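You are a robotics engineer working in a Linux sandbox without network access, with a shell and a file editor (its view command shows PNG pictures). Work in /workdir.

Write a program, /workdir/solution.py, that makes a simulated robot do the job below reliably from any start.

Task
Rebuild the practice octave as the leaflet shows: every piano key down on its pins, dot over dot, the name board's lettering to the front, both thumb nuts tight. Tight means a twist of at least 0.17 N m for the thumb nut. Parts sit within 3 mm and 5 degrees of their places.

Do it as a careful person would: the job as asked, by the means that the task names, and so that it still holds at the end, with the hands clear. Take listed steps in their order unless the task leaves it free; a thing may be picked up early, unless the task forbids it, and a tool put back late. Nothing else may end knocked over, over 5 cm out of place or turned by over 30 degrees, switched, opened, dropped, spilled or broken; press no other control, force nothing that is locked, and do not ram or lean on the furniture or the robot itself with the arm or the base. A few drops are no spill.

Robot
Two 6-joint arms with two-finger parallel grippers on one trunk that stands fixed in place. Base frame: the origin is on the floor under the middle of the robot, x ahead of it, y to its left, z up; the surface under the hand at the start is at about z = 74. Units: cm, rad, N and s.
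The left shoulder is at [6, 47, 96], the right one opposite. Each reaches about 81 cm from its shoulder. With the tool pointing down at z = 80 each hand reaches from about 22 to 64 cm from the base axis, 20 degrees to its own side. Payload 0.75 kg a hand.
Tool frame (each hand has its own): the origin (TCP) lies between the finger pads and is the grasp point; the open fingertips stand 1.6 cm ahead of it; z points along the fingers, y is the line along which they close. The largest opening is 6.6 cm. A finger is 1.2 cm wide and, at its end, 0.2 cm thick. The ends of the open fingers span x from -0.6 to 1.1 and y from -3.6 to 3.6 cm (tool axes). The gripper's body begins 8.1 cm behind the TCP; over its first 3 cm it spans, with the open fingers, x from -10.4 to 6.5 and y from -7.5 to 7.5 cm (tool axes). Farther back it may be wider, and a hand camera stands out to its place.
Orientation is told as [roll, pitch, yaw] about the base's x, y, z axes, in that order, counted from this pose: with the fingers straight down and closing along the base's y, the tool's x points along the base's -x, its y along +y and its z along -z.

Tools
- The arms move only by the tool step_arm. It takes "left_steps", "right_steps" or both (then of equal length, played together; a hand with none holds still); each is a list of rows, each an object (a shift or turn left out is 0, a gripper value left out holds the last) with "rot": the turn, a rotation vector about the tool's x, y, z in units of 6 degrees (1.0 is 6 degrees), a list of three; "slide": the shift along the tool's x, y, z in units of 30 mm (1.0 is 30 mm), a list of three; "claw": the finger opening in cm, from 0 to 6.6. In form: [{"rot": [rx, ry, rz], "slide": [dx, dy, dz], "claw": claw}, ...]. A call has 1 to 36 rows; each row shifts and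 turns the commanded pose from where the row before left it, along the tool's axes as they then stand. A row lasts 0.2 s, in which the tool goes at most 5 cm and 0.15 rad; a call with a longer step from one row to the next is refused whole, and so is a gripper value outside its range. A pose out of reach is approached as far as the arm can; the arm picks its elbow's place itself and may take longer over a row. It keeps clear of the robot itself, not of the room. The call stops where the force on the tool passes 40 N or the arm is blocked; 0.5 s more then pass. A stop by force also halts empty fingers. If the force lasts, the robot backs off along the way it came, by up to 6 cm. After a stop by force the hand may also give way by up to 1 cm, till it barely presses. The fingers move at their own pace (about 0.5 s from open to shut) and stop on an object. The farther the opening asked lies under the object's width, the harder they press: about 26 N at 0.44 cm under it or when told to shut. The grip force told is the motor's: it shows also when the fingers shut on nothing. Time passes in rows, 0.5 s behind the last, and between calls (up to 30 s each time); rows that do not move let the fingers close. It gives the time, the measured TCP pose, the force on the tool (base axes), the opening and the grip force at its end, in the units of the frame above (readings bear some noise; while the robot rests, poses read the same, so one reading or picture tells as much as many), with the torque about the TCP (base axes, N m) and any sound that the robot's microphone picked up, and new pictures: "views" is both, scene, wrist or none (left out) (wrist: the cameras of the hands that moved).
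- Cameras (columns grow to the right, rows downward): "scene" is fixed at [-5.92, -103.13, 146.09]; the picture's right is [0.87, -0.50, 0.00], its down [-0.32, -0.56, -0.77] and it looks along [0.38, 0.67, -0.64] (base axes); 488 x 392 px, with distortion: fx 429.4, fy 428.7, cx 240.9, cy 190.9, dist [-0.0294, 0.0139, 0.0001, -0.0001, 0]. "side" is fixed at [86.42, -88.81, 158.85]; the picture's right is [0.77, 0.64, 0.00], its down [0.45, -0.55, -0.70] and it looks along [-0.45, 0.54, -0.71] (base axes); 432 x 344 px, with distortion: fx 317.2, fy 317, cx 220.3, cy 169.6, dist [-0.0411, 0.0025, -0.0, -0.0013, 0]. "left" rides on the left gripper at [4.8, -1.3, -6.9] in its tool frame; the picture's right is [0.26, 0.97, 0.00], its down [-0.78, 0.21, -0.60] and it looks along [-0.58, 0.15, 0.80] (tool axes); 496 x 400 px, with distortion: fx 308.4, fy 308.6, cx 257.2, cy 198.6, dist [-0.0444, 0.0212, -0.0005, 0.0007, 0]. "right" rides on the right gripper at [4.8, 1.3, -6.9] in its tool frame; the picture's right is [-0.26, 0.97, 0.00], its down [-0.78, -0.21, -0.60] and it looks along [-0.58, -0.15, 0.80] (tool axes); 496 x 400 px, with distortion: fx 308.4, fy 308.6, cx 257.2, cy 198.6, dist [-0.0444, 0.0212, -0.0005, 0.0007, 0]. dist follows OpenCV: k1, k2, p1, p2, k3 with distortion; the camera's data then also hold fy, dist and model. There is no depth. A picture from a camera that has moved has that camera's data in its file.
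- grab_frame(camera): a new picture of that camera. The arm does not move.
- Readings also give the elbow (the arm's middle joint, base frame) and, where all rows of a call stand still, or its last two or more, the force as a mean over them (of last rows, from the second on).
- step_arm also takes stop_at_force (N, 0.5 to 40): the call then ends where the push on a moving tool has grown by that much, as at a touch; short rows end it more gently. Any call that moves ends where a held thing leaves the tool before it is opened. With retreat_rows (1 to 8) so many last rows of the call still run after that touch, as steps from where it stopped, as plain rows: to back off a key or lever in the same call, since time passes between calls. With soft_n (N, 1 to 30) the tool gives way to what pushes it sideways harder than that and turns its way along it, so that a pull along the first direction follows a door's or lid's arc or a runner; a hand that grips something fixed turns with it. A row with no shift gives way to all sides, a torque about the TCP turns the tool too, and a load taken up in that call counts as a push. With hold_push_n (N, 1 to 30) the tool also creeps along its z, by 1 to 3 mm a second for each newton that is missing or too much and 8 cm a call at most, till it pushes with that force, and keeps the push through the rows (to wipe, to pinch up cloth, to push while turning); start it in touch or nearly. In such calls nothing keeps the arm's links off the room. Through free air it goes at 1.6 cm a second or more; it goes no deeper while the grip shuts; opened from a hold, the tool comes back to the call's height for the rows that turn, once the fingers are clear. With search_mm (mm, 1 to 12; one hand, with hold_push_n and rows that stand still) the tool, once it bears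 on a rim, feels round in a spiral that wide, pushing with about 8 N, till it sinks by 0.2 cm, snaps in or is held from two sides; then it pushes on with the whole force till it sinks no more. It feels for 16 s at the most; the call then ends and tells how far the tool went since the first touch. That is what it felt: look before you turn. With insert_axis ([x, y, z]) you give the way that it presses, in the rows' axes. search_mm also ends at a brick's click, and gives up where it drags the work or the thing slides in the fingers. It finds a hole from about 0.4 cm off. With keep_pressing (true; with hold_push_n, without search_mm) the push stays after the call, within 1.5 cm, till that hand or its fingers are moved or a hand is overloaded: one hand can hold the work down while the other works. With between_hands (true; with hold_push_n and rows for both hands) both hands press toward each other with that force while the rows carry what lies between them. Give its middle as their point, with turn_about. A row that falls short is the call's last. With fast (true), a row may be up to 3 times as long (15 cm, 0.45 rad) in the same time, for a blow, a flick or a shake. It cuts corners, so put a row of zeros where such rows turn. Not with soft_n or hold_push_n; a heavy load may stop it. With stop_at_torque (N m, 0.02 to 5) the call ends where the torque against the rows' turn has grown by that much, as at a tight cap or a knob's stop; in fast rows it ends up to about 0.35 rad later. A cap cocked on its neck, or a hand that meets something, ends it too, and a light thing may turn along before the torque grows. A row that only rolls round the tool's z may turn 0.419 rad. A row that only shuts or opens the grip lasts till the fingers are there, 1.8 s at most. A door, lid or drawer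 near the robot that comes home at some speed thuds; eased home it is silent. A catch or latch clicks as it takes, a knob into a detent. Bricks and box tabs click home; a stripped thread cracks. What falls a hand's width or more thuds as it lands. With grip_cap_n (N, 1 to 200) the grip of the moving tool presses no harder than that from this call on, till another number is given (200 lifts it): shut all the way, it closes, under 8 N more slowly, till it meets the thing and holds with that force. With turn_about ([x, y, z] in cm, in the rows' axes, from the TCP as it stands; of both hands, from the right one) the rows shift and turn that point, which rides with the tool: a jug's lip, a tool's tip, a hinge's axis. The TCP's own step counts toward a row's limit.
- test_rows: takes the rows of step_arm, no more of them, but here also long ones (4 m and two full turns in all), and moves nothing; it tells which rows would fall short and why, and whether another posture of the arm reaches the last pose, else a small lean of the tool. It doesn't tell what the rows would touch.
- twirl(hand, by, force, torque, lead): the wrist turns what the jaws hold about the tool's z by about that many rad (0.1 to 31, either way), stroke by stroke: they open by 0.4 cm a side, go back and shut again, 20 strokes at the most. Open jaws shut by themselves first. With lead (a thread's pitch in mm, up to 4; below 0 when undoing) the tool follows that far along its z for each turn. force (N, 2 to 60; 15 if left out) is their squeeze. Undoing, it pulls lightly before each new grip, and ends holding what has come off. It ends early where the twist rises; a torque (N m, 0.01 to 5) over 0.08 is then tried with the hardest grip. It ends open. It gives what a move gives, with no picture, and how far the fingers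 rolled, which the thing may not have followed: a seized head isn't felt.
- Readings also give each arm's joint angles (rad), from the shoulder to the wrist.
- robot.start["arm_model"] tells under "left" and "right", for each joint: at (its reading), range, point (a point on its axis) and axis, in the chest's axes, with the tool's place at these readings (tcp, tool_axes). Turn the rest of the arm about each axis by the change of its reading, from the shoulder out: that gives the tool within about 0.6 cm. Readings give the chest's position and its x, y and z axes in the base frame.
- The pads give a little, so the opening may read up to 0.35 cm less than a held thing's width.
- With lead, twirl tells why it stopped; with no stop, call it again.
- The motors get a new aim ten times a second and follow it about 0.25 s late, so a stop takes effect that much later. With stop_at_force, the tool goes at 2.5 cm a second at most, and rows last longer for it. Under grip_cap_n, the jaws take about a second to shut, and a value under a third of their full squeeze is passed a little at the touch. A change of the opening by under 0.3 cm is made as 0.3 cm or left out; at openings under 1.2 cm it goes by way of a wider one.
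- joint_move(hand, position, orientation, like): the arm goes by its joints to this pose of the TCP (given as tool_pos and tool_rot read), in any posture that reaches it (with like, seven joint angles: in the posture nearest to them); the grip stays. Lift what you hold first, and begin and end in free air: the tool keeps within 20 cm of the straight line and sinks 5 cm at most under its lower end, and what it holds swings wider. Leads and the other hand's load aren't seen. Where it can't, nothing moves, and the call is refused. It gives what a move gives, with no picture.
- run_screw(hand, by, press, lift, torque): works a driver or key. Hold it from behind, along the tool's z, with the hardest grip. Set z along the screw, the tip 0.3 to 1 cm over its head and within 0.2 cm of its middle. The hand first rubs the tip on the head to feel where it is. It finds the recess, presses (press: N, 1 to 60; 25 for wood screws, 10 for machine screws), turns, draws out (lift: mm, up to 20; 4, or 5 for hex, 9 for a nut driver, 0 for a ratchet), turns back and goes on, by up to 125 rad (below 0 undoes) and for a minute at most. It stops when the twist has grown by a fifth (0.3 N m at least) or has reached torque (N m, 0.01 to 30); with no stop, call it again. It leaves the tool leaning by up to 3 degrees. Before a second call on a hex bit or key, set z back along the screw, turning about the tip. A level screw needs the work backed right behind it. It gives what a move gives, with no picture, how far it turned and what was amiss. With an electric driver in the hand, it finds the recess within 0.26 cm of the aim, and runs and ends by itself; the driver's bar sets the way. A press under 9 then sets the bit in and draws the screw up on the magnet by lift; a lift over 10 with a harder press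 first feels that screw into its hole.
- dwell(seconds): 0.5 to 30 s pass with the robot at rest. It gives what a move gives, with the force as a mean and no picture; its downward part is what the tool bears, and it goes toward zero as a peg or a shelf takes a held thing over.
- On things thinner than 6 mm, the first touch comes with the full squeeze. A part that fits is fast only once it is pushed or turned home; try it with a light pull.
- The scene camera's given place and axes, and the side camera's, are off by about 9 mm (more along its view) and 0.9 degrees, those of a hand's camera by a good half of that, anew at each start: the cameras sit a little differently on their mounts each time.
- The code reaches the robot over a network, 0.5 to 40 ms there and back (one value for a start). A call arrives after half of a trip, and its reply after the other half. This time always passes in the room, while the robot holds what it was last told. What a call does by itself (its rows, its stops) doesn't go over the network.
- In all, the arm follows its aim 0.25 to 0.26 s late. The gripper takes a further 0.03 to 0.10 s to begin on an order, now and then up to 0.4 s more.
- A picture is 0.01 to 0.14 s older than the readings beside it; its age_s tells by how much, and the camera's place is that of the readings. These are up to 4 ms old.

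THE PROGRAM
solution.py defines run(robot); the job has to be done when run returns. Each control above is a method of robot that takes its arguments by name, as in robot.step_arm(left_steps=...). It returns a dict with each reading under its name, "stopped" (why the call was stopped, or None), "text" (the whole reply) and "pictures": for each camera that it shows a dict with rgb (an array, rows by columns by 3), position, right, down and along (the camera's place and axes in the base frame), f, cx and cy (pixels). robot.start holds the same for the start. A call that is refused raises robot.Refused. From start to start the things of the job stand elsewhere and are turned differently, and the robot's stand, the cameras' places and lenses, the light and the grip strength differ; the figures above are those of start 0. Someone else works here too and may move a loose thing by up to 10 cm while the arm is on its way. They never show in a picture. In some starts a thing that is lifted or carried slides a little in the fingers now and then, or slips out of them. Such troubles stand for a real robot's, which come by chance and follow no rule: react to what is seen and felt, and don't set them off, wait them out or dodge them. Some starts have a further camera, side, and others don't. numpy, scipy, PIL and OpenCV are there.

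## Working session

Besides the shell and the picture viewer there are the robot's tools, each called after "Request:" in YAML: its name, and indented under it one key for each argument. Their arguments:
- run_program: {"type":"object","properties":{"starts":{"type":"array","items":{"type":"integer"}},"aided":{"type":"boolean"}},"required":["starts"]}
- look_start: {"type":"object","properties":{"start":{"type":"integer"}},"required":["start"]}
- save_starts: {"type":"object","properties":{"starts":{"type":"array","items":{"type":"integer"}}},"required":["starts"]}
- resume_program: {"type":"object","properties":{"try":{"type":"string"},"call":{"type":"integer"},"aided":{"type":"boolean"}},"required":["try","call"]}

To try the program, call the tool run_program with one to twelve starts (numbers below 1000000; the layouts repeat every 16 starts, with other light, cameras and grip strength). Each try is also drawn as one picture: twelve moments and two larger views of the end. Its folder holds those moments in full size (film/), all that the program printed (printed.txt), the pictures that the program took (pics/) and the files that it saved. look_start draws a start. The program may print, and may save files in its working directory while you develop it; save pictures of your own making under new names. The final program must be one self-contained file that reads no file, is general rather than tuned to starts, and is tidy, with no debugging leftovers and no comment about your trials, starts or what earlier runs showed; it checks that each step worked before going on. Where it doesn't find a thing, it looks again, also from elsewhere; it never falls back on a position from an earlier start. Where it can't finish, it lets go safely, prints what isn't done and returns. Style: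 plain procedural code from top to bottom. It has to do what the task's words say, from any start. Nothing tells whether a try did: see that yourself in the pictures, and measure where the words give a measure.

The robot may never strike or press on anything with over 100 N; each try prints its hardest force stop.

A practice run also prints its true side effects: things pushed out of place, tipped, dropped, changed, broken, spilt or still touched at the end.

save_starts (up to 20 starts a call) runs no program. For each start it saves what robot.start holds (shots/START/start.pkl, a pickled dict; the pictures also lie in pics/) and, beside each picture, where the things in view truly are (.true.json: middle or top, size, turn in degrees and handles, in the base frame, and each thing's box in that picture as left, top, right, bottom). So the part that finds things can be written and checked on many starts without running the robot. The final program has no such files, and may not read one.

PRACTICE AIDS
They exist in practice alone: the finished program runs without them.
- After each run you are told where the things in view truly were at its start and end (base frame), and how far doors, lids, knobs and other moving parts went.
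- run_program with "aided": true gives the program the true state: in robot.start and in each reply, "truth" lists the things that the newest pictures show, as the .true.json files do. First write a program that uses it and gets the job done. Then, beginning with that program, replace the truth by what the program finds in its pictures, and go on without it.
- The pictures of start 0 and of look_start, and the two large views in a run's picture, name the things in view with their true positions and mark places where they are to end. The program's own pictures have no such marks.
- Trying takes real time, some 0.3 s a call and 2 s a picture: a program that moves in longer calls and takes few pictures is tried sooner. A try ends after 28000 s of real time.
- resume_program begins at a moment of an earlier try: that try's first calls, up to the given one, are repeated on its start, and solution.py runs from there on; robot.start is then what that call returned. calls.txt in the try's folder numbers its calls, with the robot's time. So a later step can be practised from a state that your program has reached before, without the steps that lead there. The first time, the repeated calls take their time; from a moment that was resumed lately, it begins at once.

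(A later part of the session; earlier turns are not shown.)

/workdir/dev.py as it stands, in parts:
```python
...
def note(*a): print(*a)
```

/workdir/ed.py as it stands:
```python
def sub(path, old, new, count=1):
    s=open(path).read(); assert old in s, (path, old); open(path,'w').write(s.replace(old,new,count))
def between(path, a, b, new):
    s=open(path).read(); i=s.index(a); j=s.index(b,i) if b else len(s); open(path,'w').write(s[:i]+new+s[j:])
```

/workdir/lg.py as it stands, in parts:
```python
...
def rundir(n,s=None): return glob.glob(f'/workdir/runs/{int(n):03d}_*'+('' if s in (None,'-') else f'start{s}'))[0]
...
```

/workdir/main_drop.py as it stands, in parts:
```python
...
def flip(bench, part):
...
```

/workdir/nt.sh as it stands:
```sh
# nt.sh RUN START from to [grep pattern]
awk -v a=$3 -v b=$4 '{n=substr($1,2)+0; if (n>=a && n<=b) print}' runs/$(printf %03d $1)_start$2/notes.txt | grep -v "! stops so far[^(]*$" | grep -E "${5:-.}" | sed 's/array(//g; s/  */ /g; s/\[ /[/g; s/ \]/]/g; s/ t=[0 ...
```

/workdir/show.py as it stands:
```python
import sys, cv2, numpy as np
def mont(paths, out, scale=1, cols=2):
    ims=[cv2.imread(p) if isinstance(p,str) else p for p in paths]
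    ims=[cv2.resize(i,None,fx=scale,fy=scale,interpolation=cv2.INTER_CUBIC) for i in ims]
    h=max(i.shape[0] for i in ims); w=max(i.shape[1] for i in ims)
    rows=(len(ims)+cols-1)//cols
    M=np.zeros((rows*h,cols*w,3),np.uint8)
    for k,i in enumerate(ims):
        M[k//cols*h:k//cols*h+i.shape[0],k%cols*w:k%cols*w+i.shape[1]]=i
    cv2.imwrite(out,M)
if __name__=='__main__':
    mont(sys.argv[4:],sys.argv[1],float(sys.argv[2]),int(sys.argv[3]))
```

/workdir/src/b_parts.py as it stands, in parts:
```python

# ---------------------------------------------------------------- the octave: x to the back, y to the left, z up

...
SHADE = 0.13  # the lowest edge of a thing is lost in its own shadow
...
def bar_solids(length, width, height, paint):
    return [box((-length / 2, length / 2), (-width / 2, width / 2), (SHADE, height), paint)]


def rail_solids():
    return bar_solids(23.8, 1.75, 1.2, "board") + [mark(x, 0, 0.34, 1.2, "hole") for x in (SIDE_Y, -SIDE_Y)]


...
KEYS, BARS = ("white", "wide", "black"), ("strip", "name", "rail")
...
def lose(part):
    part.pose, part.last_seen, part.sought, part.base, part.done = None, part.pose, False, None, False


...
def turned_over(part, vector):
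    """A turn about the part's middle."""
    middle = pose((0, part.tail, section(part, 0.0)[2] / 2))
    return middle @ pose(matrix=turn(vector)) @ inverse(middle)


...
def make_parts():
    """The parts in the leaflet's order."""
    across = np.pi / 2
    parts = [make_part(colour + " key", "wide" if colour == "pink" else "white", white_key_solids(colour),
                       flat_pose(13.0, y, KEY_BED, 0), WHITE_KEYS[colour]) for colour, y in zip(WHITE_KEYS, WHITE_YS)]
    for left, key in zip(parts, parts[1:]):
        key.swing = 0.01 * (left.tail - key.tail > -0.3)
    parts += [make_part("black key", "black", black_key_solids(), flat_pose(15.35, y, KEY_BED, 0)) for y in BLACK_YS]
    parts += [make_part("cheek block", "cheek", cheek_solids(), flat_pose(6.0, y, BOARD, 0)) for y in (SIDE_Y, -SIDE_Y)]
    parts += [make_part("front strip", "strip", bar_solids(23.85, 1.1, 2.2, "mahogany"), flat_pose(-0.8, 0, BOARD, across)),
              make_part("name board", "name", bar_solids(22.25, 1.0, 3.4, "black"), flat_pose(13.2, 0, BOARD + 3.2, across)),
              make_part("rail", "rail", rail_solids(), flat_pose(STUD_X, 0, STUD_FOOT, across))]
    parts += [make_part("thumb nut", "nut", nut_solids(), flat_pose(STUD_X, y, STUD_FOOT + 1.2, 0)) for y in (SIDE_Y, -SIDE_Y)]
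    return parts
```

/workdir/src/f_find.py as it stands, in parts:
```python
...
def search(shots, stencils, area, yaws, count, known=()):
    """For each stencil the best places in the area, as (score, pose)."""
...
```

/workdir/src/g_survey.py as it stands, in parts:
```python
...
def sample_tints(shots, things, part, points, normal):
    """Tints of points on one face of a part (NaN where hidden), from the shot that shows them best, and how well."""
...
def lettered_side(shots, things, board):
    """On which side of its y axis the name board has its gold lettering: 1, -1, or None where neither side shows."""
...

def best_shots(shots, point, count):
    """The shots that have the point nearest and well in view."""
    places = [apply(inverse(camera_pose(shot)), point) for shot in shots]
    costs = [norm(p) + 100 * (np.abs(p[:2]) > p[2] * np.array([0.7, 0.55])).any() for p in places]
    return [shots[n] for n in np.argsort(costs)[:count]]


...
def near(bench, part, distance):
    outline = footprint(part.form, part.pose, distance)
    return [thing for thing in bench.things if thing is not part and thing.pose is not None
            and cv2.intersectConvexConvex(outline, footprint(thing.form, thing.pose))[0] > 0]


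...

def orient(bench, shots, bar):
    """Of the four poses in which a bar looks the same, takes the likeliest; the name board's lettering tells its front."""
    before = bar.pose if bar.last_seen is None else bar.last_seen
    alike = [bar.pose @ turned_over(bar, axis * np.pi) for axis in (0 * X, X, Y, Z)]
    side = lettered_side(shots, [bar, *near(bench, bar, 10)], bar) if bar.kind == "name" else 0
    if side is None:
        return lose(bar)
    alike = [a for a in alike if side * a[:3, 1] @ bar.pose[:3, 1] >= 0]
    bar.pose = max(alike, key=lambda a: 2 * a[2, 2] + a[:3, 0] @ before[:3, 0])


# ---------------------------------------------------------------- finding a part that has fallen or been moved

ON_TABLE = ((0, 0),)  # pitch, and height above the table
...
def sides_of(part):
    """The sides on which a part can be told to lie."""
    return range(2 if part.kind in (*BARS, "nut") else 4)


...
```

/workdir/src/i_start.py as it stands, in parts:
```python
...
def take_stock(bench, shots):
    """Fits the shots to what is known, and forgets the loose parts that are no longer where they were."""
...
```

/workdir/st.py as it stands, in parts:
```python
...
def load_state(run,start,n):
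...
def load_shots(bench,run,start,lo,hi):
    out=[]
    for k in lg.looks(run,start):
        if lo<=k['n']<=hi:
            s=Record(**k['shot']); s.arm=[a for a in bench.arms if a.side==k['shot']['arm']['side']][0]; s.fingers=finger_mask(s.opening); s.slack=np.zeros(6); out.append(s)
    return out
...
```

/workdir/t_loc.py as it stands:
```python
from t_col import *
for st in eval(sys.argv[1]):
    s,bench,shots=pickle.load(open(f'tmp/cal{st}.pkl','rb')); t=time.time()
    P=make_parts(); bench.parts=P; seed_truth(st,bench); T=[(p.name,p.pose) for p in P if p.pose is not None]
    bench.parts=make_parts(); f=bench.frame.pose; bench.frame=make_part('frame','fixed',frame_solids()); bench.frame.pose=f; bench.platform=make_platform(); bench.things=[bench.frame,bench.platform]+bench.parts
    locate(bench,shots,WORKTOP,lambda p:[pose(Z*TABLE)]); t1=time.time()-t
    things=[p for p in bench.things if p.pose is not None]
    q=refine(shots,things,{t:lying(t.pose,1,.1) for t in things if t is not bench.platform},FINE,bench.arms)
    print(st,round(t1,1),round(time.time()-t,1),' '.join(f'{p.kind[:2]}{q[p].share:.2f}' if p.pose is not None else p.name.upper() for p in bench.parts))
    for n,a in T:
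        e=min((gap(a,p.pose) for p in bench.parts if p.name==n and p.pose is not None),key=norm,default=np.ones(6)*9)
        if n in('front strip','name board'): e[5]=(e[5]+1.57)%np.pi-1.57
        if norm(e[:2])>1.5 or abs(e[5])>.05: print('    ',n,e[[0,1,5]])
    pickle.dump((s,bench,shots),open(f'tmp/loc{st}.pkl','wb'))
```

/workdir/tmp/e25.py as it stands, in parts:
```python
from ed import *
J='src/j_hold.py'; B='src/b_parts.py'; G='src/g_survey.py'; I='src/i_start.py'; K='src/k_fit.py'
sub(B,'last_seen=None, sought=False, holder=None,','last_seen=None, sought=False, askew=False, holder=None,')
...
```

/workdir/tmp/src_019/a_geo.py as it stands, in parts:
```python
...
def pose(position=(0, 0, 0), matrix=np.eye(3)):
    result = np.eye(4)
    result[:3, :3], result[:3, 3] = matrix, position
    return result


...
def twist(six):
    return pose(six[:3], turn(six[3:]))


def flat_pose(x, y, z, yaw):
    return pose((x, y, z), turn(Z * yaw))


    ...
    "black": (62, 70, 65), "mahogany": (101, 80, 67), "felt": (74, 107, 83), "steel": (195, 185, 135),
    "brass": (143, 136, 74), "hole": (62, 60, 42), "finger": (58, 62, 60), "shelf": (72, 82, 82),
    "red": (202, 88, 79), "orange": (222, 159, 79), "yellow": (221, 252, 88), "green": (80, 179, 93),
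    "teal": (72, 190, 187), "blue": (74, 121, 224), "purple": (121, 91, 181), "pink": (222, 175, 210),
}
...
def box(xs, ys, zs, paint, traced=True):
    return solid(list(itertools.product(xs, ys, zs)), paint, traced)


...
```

```bash
cd /workdir && cat calls.py | head -30; python calls.py 21 53 150 157 | cut -c1-260; cat lg.py
```

```text
import sys; from lg import *
np.set_printoptions(precision=3,suppress=True,linewidth=200)
s,L=calls(sys.argv[1],sys.argv[2])
for e in L:
    n=e['n']
    if not int(sys.argv[3])<=n<=int(sys.argv[4]): continue
    r=e['r']; side=[k for k in ('left','right') if k+'_steps' in e['args'] or e['args'].get('hand')==k][0]
    rows=e['args'].get(side+'_steps',[]); sl=sum((np.array(x.get('slide',[0,0,0]))*3 for x in rows),np.zeros(3))
    extra=[l for l in r['text'].split('\n') if not l.startswith(('left_','right_','chest','time_s','left joints','right joints'))]
    print(n,e['name'][:5],side[0],len(rows),sl.round(2),r[side+'_tool_pos'],r[side+'_tool_rot'],'F',r[side+'_contact_force'],'M',r[side+'_moment'],r[side+'_grip_width'],*( [r[side+'_joint angles']] if len(sys.argv)>5 else []),*extra)
150 step_ r 1 [0. 0. 0.] [49.1, -74.3, 89.7] [-0.038, -0.196, -0.454] F [4.8, -2.6, -0.5] M [0.12, 0.1, -0.03] 6.59
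151 step_ r 22 [38.23 52.1  12.91] [58.35, -8.64, 83.59] [0.607, -0.035, -1.038] F [1.9, 0.5, -0.9] M [0.01, 0.05, -0.01] 6.59
152 step_ r 1 [0. 0. 0.] [58.36, -8.64, 83.6] [0.609, -0.035, -1.039] F [-0.8, -1.0, -0.4] M [0.06, -0.04, 0.03] 6.59
153 step_ r 4 [-0.11 -0.06  2.92] [59.78, -8.0, 80.91] [0.602, -0.033, -1.04] F [-7.1, -5.5, -1.3] M [0.15, -0.12, 0.02] 4.8
154 step_ r 1 [0. 0. 0.] [59.79, -7.99, 80.94] [0.602, -0.033, -1.04] F [-5.5, -6.5, -1.3] M [0.19, -0.14, 0.01] 4.8
155 step_ r 7 [0.03 0.11 3.97] [62.02, -6.76, 77.96] [0.607, -0.033, -1.042] F [-9.5, -7.3, 0.0] M [0.14, -0.14, 0.06] 4.8
156 step_ r 1 [0. 0. 0.] [62.3, -6.57, 78.75] [0.625, -0.035, -1.042] F [-3.4, -2.9, 2.1] M [-0.03, -0.21, -0.02] 2.3
157 step_ r 6 [-0.24  3.84 -4.61] [62.21, -6.53, 83.75] [0.628, -0.033, -1.049] F [1.9, 2.5, 1.2] M [-0.16, 0.15, -0.02] 0.0 stopped in row 6 (right hand): the held thing left the tool; the commanded pose is now the measured one
import pickle, glob, cv2, numpy as np
def load(n,s=None):
    d=glob.glob(f'/workdir/runs/{int(n):03d}_*'+('' if s is None else f'start{s}'))[0]
    return pickle.load(open(d+'/log.pkl','rb'))
def survey_log(s): return load(7 if s<8 else 8,s)
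def bgr(p,rot=True):
    i=p['rgb'][...,::-1].copy()
    return cv2.rotate(i,cv2.ROTATE_180) if rot else i
def stream(path):
    out=[]
    with open(path,'rb') as f:
        while True:
            try: out.append(pickle.load(f))
            except EOFError: return out
def rundir(n,s=None): return glob.glob(f'/workdir/runs/{int(n):03d}_*'+('' if s in (None,'-') else f'start{s}'))[0]
def calls(n,s=None):
    x=stream(rundir(n,s)+'/log.pk'); return x[0],x[1:]
def looks(n,s=None):
    K=stream(rundir(n,s)+'/looks.pk')
    for k in K: k['shot']['picture']['rgb']=cv2.imdecode(k['shot']['picture']['rgb'],1)
    return K
```

```bash
cd /workdir && W=200 ./nt.sh 21 59 0 999 "sought|SETBACK|FLIP|DROP|meeting|offered|==|set down" | head -80; cat lk.py; cat dev.py
```

```text
[48] DROP name board [36. 40.202 76.354]
[60] sought name board True 0.45 [36.077 39.325 74.36 -0.005 -2.178 2.255]
[60] == name board left 0.0 0 0 False
[68] meeting left 0.26 0 -5.86 -0.1
[72] offered 0.46 0.36 148.0 [0.088 0.012 0.144 0.002 0.003 0.001]
[74] offered 0.52 0.48 278.0 [0.133 0.204 -0.159 -0.004 -0.007 -0.01]
[76] offered 0.53 0.31 406.0 [0.111 0.029 -0.058 -0.003 0.003 0.005]
[88] set down [0.15 -0.202 0.192 -0.005 -0.005 -0.] -0.3
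[100] sought name board True 0.67 [38.923 -75.162 73.997 -0.03 0.007 -0.013]
[113] DROP front strip [42. 36.778 76.389]
[125] sought front strip True 0.61 [42.087 36.98 74.638 -1.621 -0.021 0.032]
[125] == front strip left 0.0 0 0 False
[134] meeting left -2.88 0 6.7 0
[138] offered 0.5 0.34 163.0 [0.35 0.474 -0.402 -0.008 -0.023 -0.031]
[140] offered 0.49 0.46 285.0 [-0.203 -0.573 0.303 0.002 0.017 0.029]
[142] offered 0.54 0.36 443.0 [0.001 0.03 -0.055 -0.006 -0. -0.002]
[153] set down [0.013 0.005 -0.081 0.002 -0.001 0.002] -0.3
[165] sought front strip True 0.56 [53.903 -72.066 73.91 -0.009 0.001 3.139]
[176] DROP thumb nut [54. -57. 75.1]
[188] sought thumb nut True 0.66 [53.513 -56.609 74.031 0.028 -0.027 -1.502]
[200] DROP cheek block [55.556 6. 76.838]
[213] sought cheek block True 0.57 [55.637 5.805 73.899 -0.016 -0.001 -1.564]
[223] DROP black key [39. 33.635 76.438]
[235] sought black key True 0.64 [38.914 32.989 74.038 0. -0. 3.125]
[249] set down [-0.034 0.068 -0.017 0.003 -0. -0.001] -2.9
[259] FLIP rail
[259] meeting right -0.26 1 -3.86 -0.1
[263] offered 0.55 0.09 132.0 [-0.153 0.436 0.264 0.025 -0. -0.012]
[265] offered 0.47 0.16 193.0 [0.209 -0.513 -0.354 0.003 -0.013 0.009]
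[268] offered 0.45 0.28 261.0 [0.136 -0.045 -0.037 -0.003 -0.001 0.]
[274] meeting left -2.88 0 3.7 0
[279] offered 0.68 0.66 153.0 [0.39 0.052 0.045 -0.033 -0.016 -0.002]
[281] offered 0.65 0.65 318.0 [0.081 0.059 -0.054 -0.002 -0.001 0.]
[283] offered 0.59 0.58 514.0 [-0.044 -0.025 -0.014 0.01 -0.001 -0.003]
[296] set down [0.07 -0.059 0.198 -0.002 -0. -0.002] 1.2
[308] sought rail True 0.61 [38.867 -69.132 74.011 -0.024 -0.004 -0.007]
[317] FLIP front strip
[317] meeting right -0.26 1 -6.7 0
[321] offered 0.43 0.31 149.0 [-0.132 -0.115 0.285 0.01 0.015 -0.003]
[324] offered 0.41 0.35 317.0 [-0.088 -0.011 -0.032 -0.019 0.001 0.01]
[327] offered 0.47 0.3 512.0 [0.013 0.11 0.163 0.041 0.007 -0.012]
[333] meeting left -2.88 0 -0.3 0
[338] offered 0.45 0.47 135.0 [0.722 0.715 -0.574 0.05 0.009 -0.015]
[340] offered 0.49 0.5 236.0 [-0.401 -0.599 0.119 -0.009 -0.013 -0.008]
[343] offered 0.55 0.54 360.0 [-0.127 -0.112 0.014 -0.001 -0.003 -0.003]
[354] set down [-0.087 -0.133 0.141 -0.003 0.003 -0.001] 0.2
[366] sought front strip True 0.5 [35.851 -0.093 73.971 -0.001 0.057 3.133]
[374] FLIP name board
[374] meeting right -0.26 1 -5.86 -0.1
[378] offered 0.25 0.12 139.0 [0.034 0.073 0.214 -0. 0.001 -0.005]
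[380] offered 0.25 0.31 242.0 [-0.148 -0.325 -0.224 -0.007 -0.004 0.014]
[382] offered 0.32 0.35 419.0 [-0.185 0.055 -0.011 0.007 -0.007 0.006]
[388] meeting left -2.88 0 -0.3 0
[393] offered 0.1 0.04 127.0 [0.082 -0.425 -0.515 0.005 0.005 -0.003]
[393] SETBACK the name board is not where the other hand should hold it
[399] set down [0.062 -0.093 0.158 -0.002 -0.005 0.004] 0.0
[411] sought name board True 0.54 [35.829 24.884 74.488 -1.582 -0.005 0.014]
[411] == name board left 0.0 0 0 False
[419] meeting left 0.26 0 -5.86 -0.1
[423] offered 0.46 0.36 136.0 [0.178 0.085 0.035 0.005 -0.002 -0.004]
[426] offered 0.54 0.51 244.0 [0.216 0.19 -0.12 -0.002 -0.003 -0.004]
[428] offered 0.56 0.55 371.0 [0.115 0.06 -0.056 -0.003 -0.001 0.]
[439] set down [-0.009 -0.082 0.107 -0.004 -0.003 -0.] 0.2
[451] sought name board True 0.66 [41.74 -75.129 73.958 -0.026 0.002 -0.002]
# lk.py RUN START "indices" scale cols [plain] : overlays of the logged looks -> tmp/a.png
from dev import *
from lg import looks
def rebuild(lk,before=False):
    shot=Record(**lk['shot']); shot.arm=Record(**lk['shot']['arm']); shot.fingers=finger_mask(shot.opening)
    if not hasattr(shot,'other'): shot.other=(6.6,pose((0,0,500)))
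    things=[make_part('frame','fixed',frame_solids()),make_platform(),*make_parts()]
    for t,d,b in zip(things,lk['things'],lk['before']):
        t.pose,t.grip,t.base=d['pose'],d['grip'],things[0] if d['fitted'] else None
        if before: t.pose,t.grip=b
        t.holder=shot.arm if d['held']==shot.arm.side else (Record() if d['held'] else None)
    return shot,things
if __name__=='__main__':
    K=looks(sys.argv[1],sys.argv[2]); ims=[]
    ns=[k['n'] for k in K]
    for n in eval(sys.argv[3]):
        k=K[ns.index(n)] if n in ns else K[int(np.argmin(np.abs(np.array(ns)-n)))]
        shot,things=rebuild(k); sc=float(sys.argv[4])
        im=cv2.resize(bgr(shot.picture),None,fx=2,fy=2,interpolation=cv2.INTER_CUBIC) if len(sys.argv)>6 else shot_overlay(shot,things,2)
        cv2.putText(im,str(k['n']),(5,35),0,1.2,(0,255,255),2); ims.append(im)
    mont(ims,'/workdir/tmp/a.png',sc/2,int(sys.argv[5]))
import sys,os,pickle,glob,time
import __main__
for f in sorted(glob.glob('/workdir/src/*.py')): exec(compile(open(f).read(),f,'exec'))
from show import mont
from lg import load,bgr,survey_log
np.set_printoptions(precision=3,suppress=True,linewidth=170)
def campose(p): 
    return pose(p['position'],Rotation.from_matrix(np.array([p['right'],p['down'],p['along']]).T).as_matrix())
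def overlay(pic,bodies,sought=None,scale=2,rot=True,masks=(),spacing=2.5,crop=None,up=np.array([0,0,-1.])):
    im=cv2.resize(bgr(pic,False),None,fx=scale,fy=scale,interpolation=cv2.INTER_CUBIC)
    s=find_edges(pic,bodies,range(len(bodies)) if sought is None else sought,3,up,spacing,masks)
    if len(s.flat):
        r,w=assign(s,np.zeros(len(s.flat)),1.0)
        c,rr=to_pixels(pic,s.flat)
        for a,b,ww in zip(c,rr,w): cv2.circle(im,(int((a+.5)*scale*16-8),int((b+.5)*scale*16-8)),10,(255,255,0) if ww>0.4 else (255,0,255),-1,cv2.LINE_AA,4)
    if crop: im=im[crop[1]*scale:crop[3]*scale,crop[0]*scale:crop[2]*scale]
    return cv2.rotate(im,cv2.ROTATE_180) if rot else im
Record.__module__='dev'

def shot_overlay(shot,things,scale=2,**k):
    shown,bodies=bodies_in(shot,things)
    if not shown: return cv2.resize(bgr(shot.picture),None,fx=scale,fy=scale)
    return overlay(shot.picture,bodies,scale=scale,masks=masks_in(shot),up=camera_pose(shot)[2,:3],**k)
def note(*a): print(*a)
```

```bash
cd /workdir && python lk.py 21 59 "[156,158,402,404,443,445,52,54]" 0.9 4 plain
```

```text
(no output)
```

View /workdir/tmp/a.png

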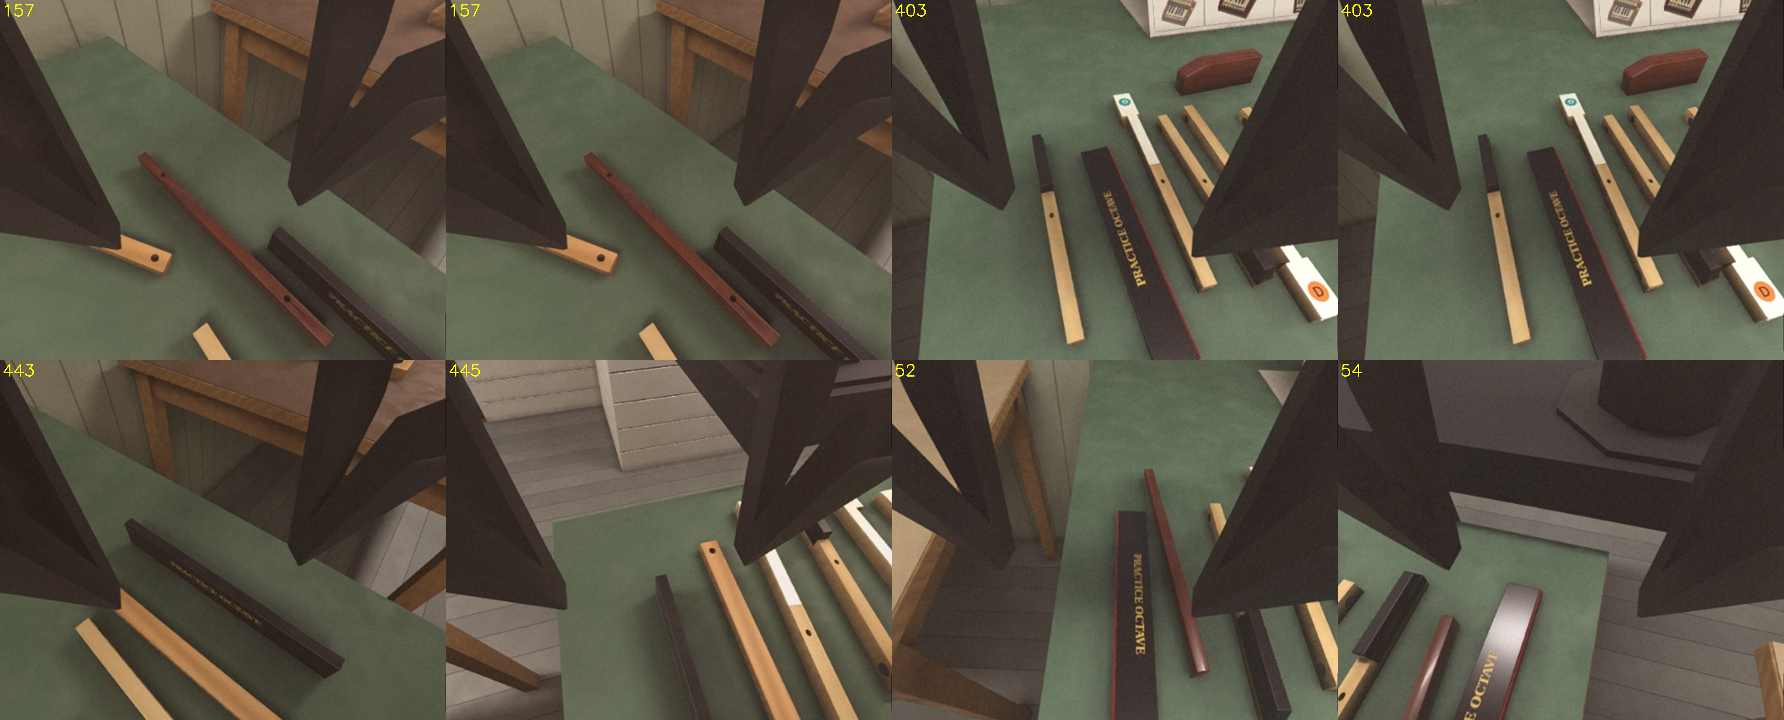

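```bash
cd /workdir && cat > tmp/e27.py <<'EOF'
from ed import *
sub('src/a_geo.py','''"shelf": (72, 82, 82),
''','''"shelf": (72, 82, 82),
    "crimson": (120, 48, 60),
''')
sub('src/b_parts.py','''def rail_solids():''','''def name_board_solids():
    return bar_solids(22.25, 1.0, 3.4, "black") + [box((-11.1, 11.1), (-0.47, 0.47), (SHADE - 0.01, SHADE), "crimson", False)]


def rail_solids():''')
sub('src/b_parts.py','''bar_solids(22.25, 1.0, 3.4, "black"), flat_pose(13.2''','''name_board_solids(), flat_pose(13.2''')
sub('src/g_survey.py','''def best_shots(''','''def underside(shots, things, bar):
    """Where the name board has its felt or the front strip its pin holes: 1 below, -1 on top, 0 where neither face shows."""
    votes = [(0.0, 0)]
    for side, end in itertools.product((1, -1), (8, -8)):
        points = [(end + x / 10, y, bar.form.high[2] if side < 0 else SHADE) for y in (-0.15, 0, 0.15) for x in range(-15, 16)]
        size, found = sample_tints(shots, things, bar, points, -Z * side)
        if size > 0.008 and np.isfinite(found).all():
            pit = cv2.morphologyEx(found[:, 0].reshape(3, -1).copy(), cv2.MORPH_BLACKHAT, np.ones((1, 11)))[:, 5:-5].max()
            marked = np.median(found[:, 1]) > 0.35 if bar.kind == "name" else pit > 0.15
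            note("underside", bar.name, side, end, size, pit, np.median(found, axis=0))
            votes.append((3 * size, side) if marked else (size, -side))
    return max(votes)[1]


def best_shots(''')
between('src/g_survey.py','def orient(','# ------','''def orient(bench, shots, bar):
    """Of the four poses in which a bar has the same outline, takes the likeliest that agrees with its marks."""
    before, things = bar.pose if bar.last_seen is None else bar.last_seen, [bar, *near(bench, bar, 10)]
    front = lettered_side(shots, things, bar) if bar.kind == "name" else 0
    below = underside(shots, things, bar) if bar.kind in ("name", "strip") else 0
    if front is None:
        return lose(bar)
    flips = [turned_over(bar, axis * np.pi) for axis in (0 * X, X, Y, Z)]
    alike = [bar.pose @ flip for flip in flips if front * flip[1, 1] >= 0 and below * flip[2, 2] >= 0]
    bar.pose = max(alike, key=lambda a: 2 * a[2, 2] + a[:3, 0] @ before[:3, 0])


''')
sub('src/g_survey.py','''    return range(2 if part.kind in (*BARS, "nut") else 4)''','''    return range(2 if part.kind in ("strip", "rail", "nut") else 4)''')
EOF
python - < tmp/e27.py; cat > tmp/t5.py <<'EOF'
from st import *
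import dev, lg, re
for start in (50,53,56,59):
    txt=open(lg.rundir(21,start)+'/notes.txt').read().split('\n')
    cps=sorted(int(re.search(r'state_(\d+)',f).group(1)) for f in glob.glob(lg.rundir(21,start)+'/state_*'))
    for l in txt:
        m=re.match(r'\[(\d+) t=\d+\] sought (name board|front strip) True ([\d.]+) \[(.*)\]',l)
        if not m: continue
        n=int(m.group(1)); c=max(k for k in cps if k<n); b=load_state(21,start,c)
        p=[q for q in b.parts if q.name==m.group(2)][0]; p.holder=None
        for a in b.arms: a.held=None
        S=load_shots(b,21,start,n-9,n); p.pose=None; take_stock(b,S)
        p.pose=twist(np.array(m.group(4).split(),float))
        print(start,n,p.name,m.group(3),'up',p.pose[2,:3].round(1), 'VOTE',underside(S,[p,*near(b,p,10)],p))
EOF
python - < tmp/t5.py
```

```text
underside name board 1 -8 0.01062239560450766 0.11092281 [ 4.244 -0.123  0.044]
underside name board -1 -8 0.010707553748199863 0.07921791 [4.398 0.219 0.157]
50 86 name board 0.41 up [-0. -1. -0.] VOTE 1
underside name board -1 8 0.046168032833031 0.058798313 [ 4.318 -0.051  0.   ]
underside name board -1 -8 0.04169473619621709 0.040704727 [ 4.53  -0.084 -0.033]
50 125 name board 0.41 up [-0. -0.  1.] VOTE 1
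underside front strip 1 8 0.009281876213985416 0.10733557 [4.233 0.043 0.168]
underside front strip 1 -8 0.014395052010868357 0.18342924 [4.226 0.044 0.142]
underside front strip -1 -8 0.00868344315647207 0.028034687 [4.363 0.012 0.16 ]
50 149 front strip 0.56 up [-0. -1. -0.] VOTE 1
underside front strip -1 8 0.04057387268399946 0.6533742 [4.552 0.211 0.191]
underside front strip -1 -8 0.03982461258280199 0.70369196 [4.516 0.276 0.287]
50 188 front strip 0.57 up [ 0. -0.  1.] VOTE -1
underside name board 1 -8 0.011717549139435403 0.046510696 [4.377 0.128 0.131]
underside name board -1 -8 0.008321140671758641 0.040023804 [ 4.329 -0.158  0.04 ]
53 61 name board 0.38 up [-0.  -1.   0.1] VOTE -1
underside name board -1 8 0.04117874566677614 0.018503666 [ 4.374 -0.093 -0.005]
underside name board -1 -8 0.04270469457047892 0.013634682 [ 4.331 -0.069  0.014]
53 102 name board 0.56 up [-0. -0.  1.] VOTE 1
underside front strip -1 8 0.04000237586601653 0.02434969 [4.778 0.087 0.098]
underside front strip -1 -8 0.04385815693052285 0.0 [5.011 0.011 0.097]
53 126 front strip 0.49 up [-0.  0.  1.] VOTE 1
underside name board -1 8 0.04735618070036836 0.0438478 [ 3.979 -0.084 -0.007]
underside name board -1 -8 0.020848930010337496 0.036160707 [ 4.015 -0.087  0.012]
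56 61 name board 0.41 up [0.1 1.  0.3] VOTE 1
underside name board -1 8 0.009796475743609652 0.21007013 [4.871 0.067 0.319]
56 73 name board 0.03 up [-0.  -0.4  0.9] VOTE 1
underside name board -1 8 0.012035236386969059 0.036998272 [ 4.653 -0.238  0.066]
56 110 name board 0.02 up [-0.1 -0.1  1. ] VOTE 1
56 120 name board 0.15 up [ 0.   1.  -0.2] VOTE 0
56 156 name board 0.12 up [-0.   1.  -0.2] VOTE 0
56 166 name board 0.02 up [-0.   1.  -0.3] VOTE 0
56 202 name board 0.37 up [-0.1  1.   0.1] VOTE 0
underside front strip -1 8 0.03021038230050252 0.02937603 [4.258 0.223 0.24 ]
underside front strip -1 -8 0.021871120727048804 0.035340786 [4.284 0.153 0.224]
56 226 front strip 0.66 up [ 0.  -0.9  0.4] VOTE 1
underside front strip 1 8 0.00927341974049283 0.030961037 [ 4.301 -0.008  0.156]
underside front strip 1 -8 0.014375786143406495 0.062140465 [4.132 0.074 0.15 ]
underside front strip -1 -8 0.00893176568976198 0.14088154 [4.403 0.098 0.201]
56 244 front strip 0.55 up [-0. -1.  0.] VOTE -1
underside front strip -1 8 0.04082935468529984 0.6818609 [4.547 0.161 0.132]
underside front strip -1 -8 0.0430886223219182 0.6122272 [4.517 0.328 0.34 ]
56 283 front strip 0.46 up [0. 0. 1.] VOTE -1
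underside name board 1 8 0.011626389652372877 0.060343266 [4.234 0.121 0.143]
underside name board -1 8 0.008645220201112015 0.054832935 [ 4.3   -0.168  0.044]
59 60 name board 0.45 up [ 0. -1.  0.] VOTE -1
underside name board -1 8 0.041252194040840295 0.05730486 [ 4.259 -0.069  0.011]
underside name board -1 -8 0.040687665298744395 0.025323868 [ 4.289 -0.071  0.023]
59 100 name board 0.67 up [-0. -0.  1.] VOTE 1
underside front strip 1 8 0.008960947267233245 0.098335266 [ 4.254 -0.022  0.14 ]
underside front strip 1 -8 0.014609274839403713 0.12943935 [4.261 0.026 0.152]
underside front strip -1 -8 0.008304214779673925 0.048823833 [4.238 0.045 0.179]
59 125 front strip 0.61 up [-0.  -1.  -0.1] VOTE -1
underside front strip -1 8 0.040004929038819456 0.5119529 [4.474 0.229 0.267]
underside front strip -1 -8 0.03829633378441148 0.52564955 [4.526 0.231 0.227]
59 165 front strip 0.56 up [-0.  0.  1.] VOTE -1
underside front strip -1 8 0.04037675449386068 0.025892735 [4.628 0.103 0.168]
underside front strip -1 -8 0.03763445918618599 0.029048443 [4.371 0.142 0.207]
59 366 front strip 0.5 up [-0.  0.  1.] VOTE 1
underside name board -1 8 0.01090924508299546 0.04845476 [ 4.099 -0.141  0.055]
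underside name board -1 -8 0.016224832981187255 0.036122322 [ 4.1   -0.125  0.041]
59 411 name board 0.54 up [-0. -1. -0.] VOTE 1
underside name board -1 8 0.041786511839834735 0.04034424 [ 4.256 -0.066  0.014]
underside name board -1 -8 0.04071853001612779 0.04557371 [ 4.311 -0.07   0.015]
59 451 name board 0.66 up [-0. -0.  1.] VOTE 1
```

```bash
cd /workdir && cat > tmp/e28.py <<'EOF'
from ed import *
sub('src/g_survey.py','''> 0.35 if bar.kind == "name" else pit > 0.15''','''> 0.06 if bar.kind == "name" else pit > 0.03 + 6 * size''')
sub('src/g_survey.py','''            note("underside", bar.name, side, end, size, pit, np.median(found, axis=0))
''','')
EOF
python - < tmp/e28.py; W=200 ./nt.sh 21 56 40 260 "sought|SETBACK|FLIP|DROP|meeting|==|set down|sight|gripped|absent" | head -60; grep -n "sight thumb nut\|SETBACK" runs/021_start5[039]/notes.txt | cut -c1-150
```

```text
[40] sight name board left 0.51 0.52 169.0 [0.054 0.059 -0. -0. 0. -0.002] [-0.022 0.006 -0.131 0. -0. -0.001]
[43] sight name board left 0.45 0.03 210.0 [0.065 -0.071 -0. -0. -0. -0.003] [-0.05 -0.002 -0.214 0.001 0. 0.001]
[45] gripped 0.89 [-0.048 0.01 0.304 -0.003 0. -0.001]
[49] DROP name board [36. 43.202 76.354]
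[61] sought name board True 0.41 [17.556 38.737 84.222 1.034 0.909 1.322]
[61] == name board left 0.0 0 0 False
[63] sight name board left 0.04 0.02 101.0 [0.019 0.025 0.008 0. 0. -0.002] [0.078 -0.026 0.043 0.002 -0.003 0.002]
[63] SETBACK the name board is not where it was
[73] sought name board True 0.03 [39.058 -15.01 80.172 -0.309 -0.298 1.548]
[99] sought name board False 0.17 [15.301 -22.419 75.433 1.337 1.321 1.13]
[110] sought name board True 0.02 [40.441 -16.644 80.424 -0.155 -0.015 1.6]
[110] SETBACK not in sight
[120] sought name board True 0.15 [15.622 -22.492 75.48 1.32 1.324 1.142]
[145] sought name board False 0.39 [16.088 -21.527 75.293 1.349 1.349 1.111]
[156] sought name board True 0.12 [15.803 -21.626 75.184 1.371 1.357 1.083]
[156] SETBACK not in sight
[166] sought name board True 0.02 [15.84 -20.333 74.918 1.413 1.394 1.059]
[191] sought name board False 0.39 [19.866 -1.697 76.298 1.192 -1.087 -1.328]
[202] sought name board True 0.37 [19.87 -0.472 76.217 1.164 -1.085 -1.343]
[202] SETBACK not in sight
[205] sight front strip left 0.26 0.25 148.0 [0.08 0.01 -0. -0. 0. 0.006] [0.069 -0.117 -0.043 0.002 0. -0.002]
[207] sight front strip left 0.32 0.31 186.0 [0.038 0.174 -0. 0. 0. -0.001] [0.059 -0.054 -0.172 0.001 -0.001 -0.002]
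[209] gripped 1.0 [0.14 -0.09 0.167 -0.001 -0.001 0.001]
[214] DROP front strip [48. 42.778 76.389]
[226] sought front strip True 0.66 [48.177 44.699 74.509 -0.077 -1.631 2.59]
[226] == front strip left 1.2 0 -0.15 False
[228] sight front strip left 0.4 0.6 101.0 [0.369 -0.033 0.078 -0.003 -0.005 -0.002] [0.056 -0.1 0.175 -0. 0.001 0.001]
[230] sight front strip left 0.52 0.56 126.0 [0.349 -0.039 0.058 -0.013 -0.001 0.005] [0.113 -0.104 0.248 -0. 0.004 0.002]
[232] gripped 0.0 [0.209 -0.049 0.316 0.002 -0.009 -0.003]
[233] SETBACK the grip missed the front strip
[244] sought front strip True 0.55 [48.468 44.677 74.62 -1.555 -0.02 0.029]
[244] == front strip left 0.0 0 0 False
[246] sight front strip left 0.57 0.66 150.0 [-0.213 -0.113 0. -0. -0. -0.] [-0.065 -0.105 0.219 0.001 -0.003 -0.002]
[248] sight front strip left 0.62 0.58 188.0 [-0.17 -0.045 0. 0. 0. 0.002] [-0.082 -0.068 0.239 0. -0.003 -0.002]
[250] gripped 2.07 [-0.104 -0.047 0.007 -0.002 -0.001 0.001]
[252] meeting left 0.26 0 -4.2 -0.3
runs/021_start50/notes.txt:53:[190 t=408] sight thumb nut right 0.16 0.15 93.0 [-0.17  -0.199  0.     0.     0.     0.001] [-0.065 -0.04   0.171 -0.00
runs/021_start50/notes.txt:54:[190 t=408] SETBACK the thumb nut is not where it was
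runs/021_start53/notes.txt:36:[128 t=302] sight thumb nut right 0.48 0.45 90.0 [-0.015 -0.061  0.    -0.    -0.     0.   ] [ 0.011 -0.171 -0.008  0.00
runs/021_start53/notes.txt:37:[130 t=304] sight thumb nut right 0.5 0.44 105.0 [ 0.004 -0.003  0.    -0.    -0.    -0.003] [-0.033 -0.207  0.074  0.00
runs/021_start53/notes.txt:48:[157 t=364] SETBACK the cheek block slipped out of the hand
runs/021_start59/notes.txt:52:[167 t=355] sight thumb nut right 0.55 0.51 88.0 [-0.094 -0.053  0.     0.     0.     0.004] [ 0.114 -0.18   0.065  0.00
runs/021_start59/notes.txt:53:[170 t=359] sight thumb nut right 0.52 0.44 100.0 [-0.002 -0.054  0.    -0.     0.    -0.005] [ 0.093 -0.191  0.058  0.0
runs/021_start59/notes.txt:148:[393 t=815] SETBACK the name board is not where the other hand should hold it
```

```bash
cd /workdir && grep -n "area\|AREA\|WORKTOP" src/*.py mock.py t_loc.py | cut -c1-190
```

```text
src/f_find.py:7:WORKTOP = ((10, 86), (-84, 60))
src/f_find.py:114:def search(shots, stencils, area, yaws, count, known=()):
src/f_find.py:115:    """For each stencil the best places in the area, as (score, pose)."""
src/f_find.py:118:    within = np.outer(*((axis > low) & (axis < high) for axis, (low, high) in zip((MAP_XS, MAP_YS), area)))
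src/g_survey.py:5:FRAME_AREA = ((14, 45), (-44, 16))
src/g_survey.py:11:    hits, area = [], FRAME_AREA
src/g_survey.py:13:        hits, area = [(1.0, frame.pose, shot) for shot in shots], [(value - 7, value + 7) for value in frame.pose[:2, 3]]
src/g_survey.py:14:    hits += [(*hit, shot) for shot in shots for hit in search([shot], [pattern], area, np.arange(-0.4, 0.41, 0.04), 2)[0]]
src/g_survey.py:153:    results = search(shots, [stencil(model.form, pose(Z * TABLE)) for model in models], WORKTOP, ALL_YAWS, 14)
src/g_survey.py:239:def best_pose(bench, shots, part, area):
src/g_survey.py:245:        hits = sorted(sum(search(shots, patterns, area, ALL_YAWS, 3, bench.things), []), key=lambda hit: -hit[0])
src/i_start.py:101:    pattern, area = stencil(shape(solids), pose(Z * TABLE)), [(value - 15, value + 15) for value in before[:2, 3]]
src/i_start.py:106:        for score, a in [(0, before), *search(shots, [pattern], area, yaw_of(before) + np.arange(-0.6, 0.61, 0.04), 1)[0]]:
src/i_start.py:146:        area = [(value - 18, value + 18) for value in part.last_seen[:2, 3]] if close else WORKTOP
src/i_start.py:149:        score, a = best_pose(bench, shots, part, area)
t_loc.py:6:    locate(bench,shots,WORKTOP,lambda p:[pose(Z*TABLE)]); t1=time.time()-t
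```

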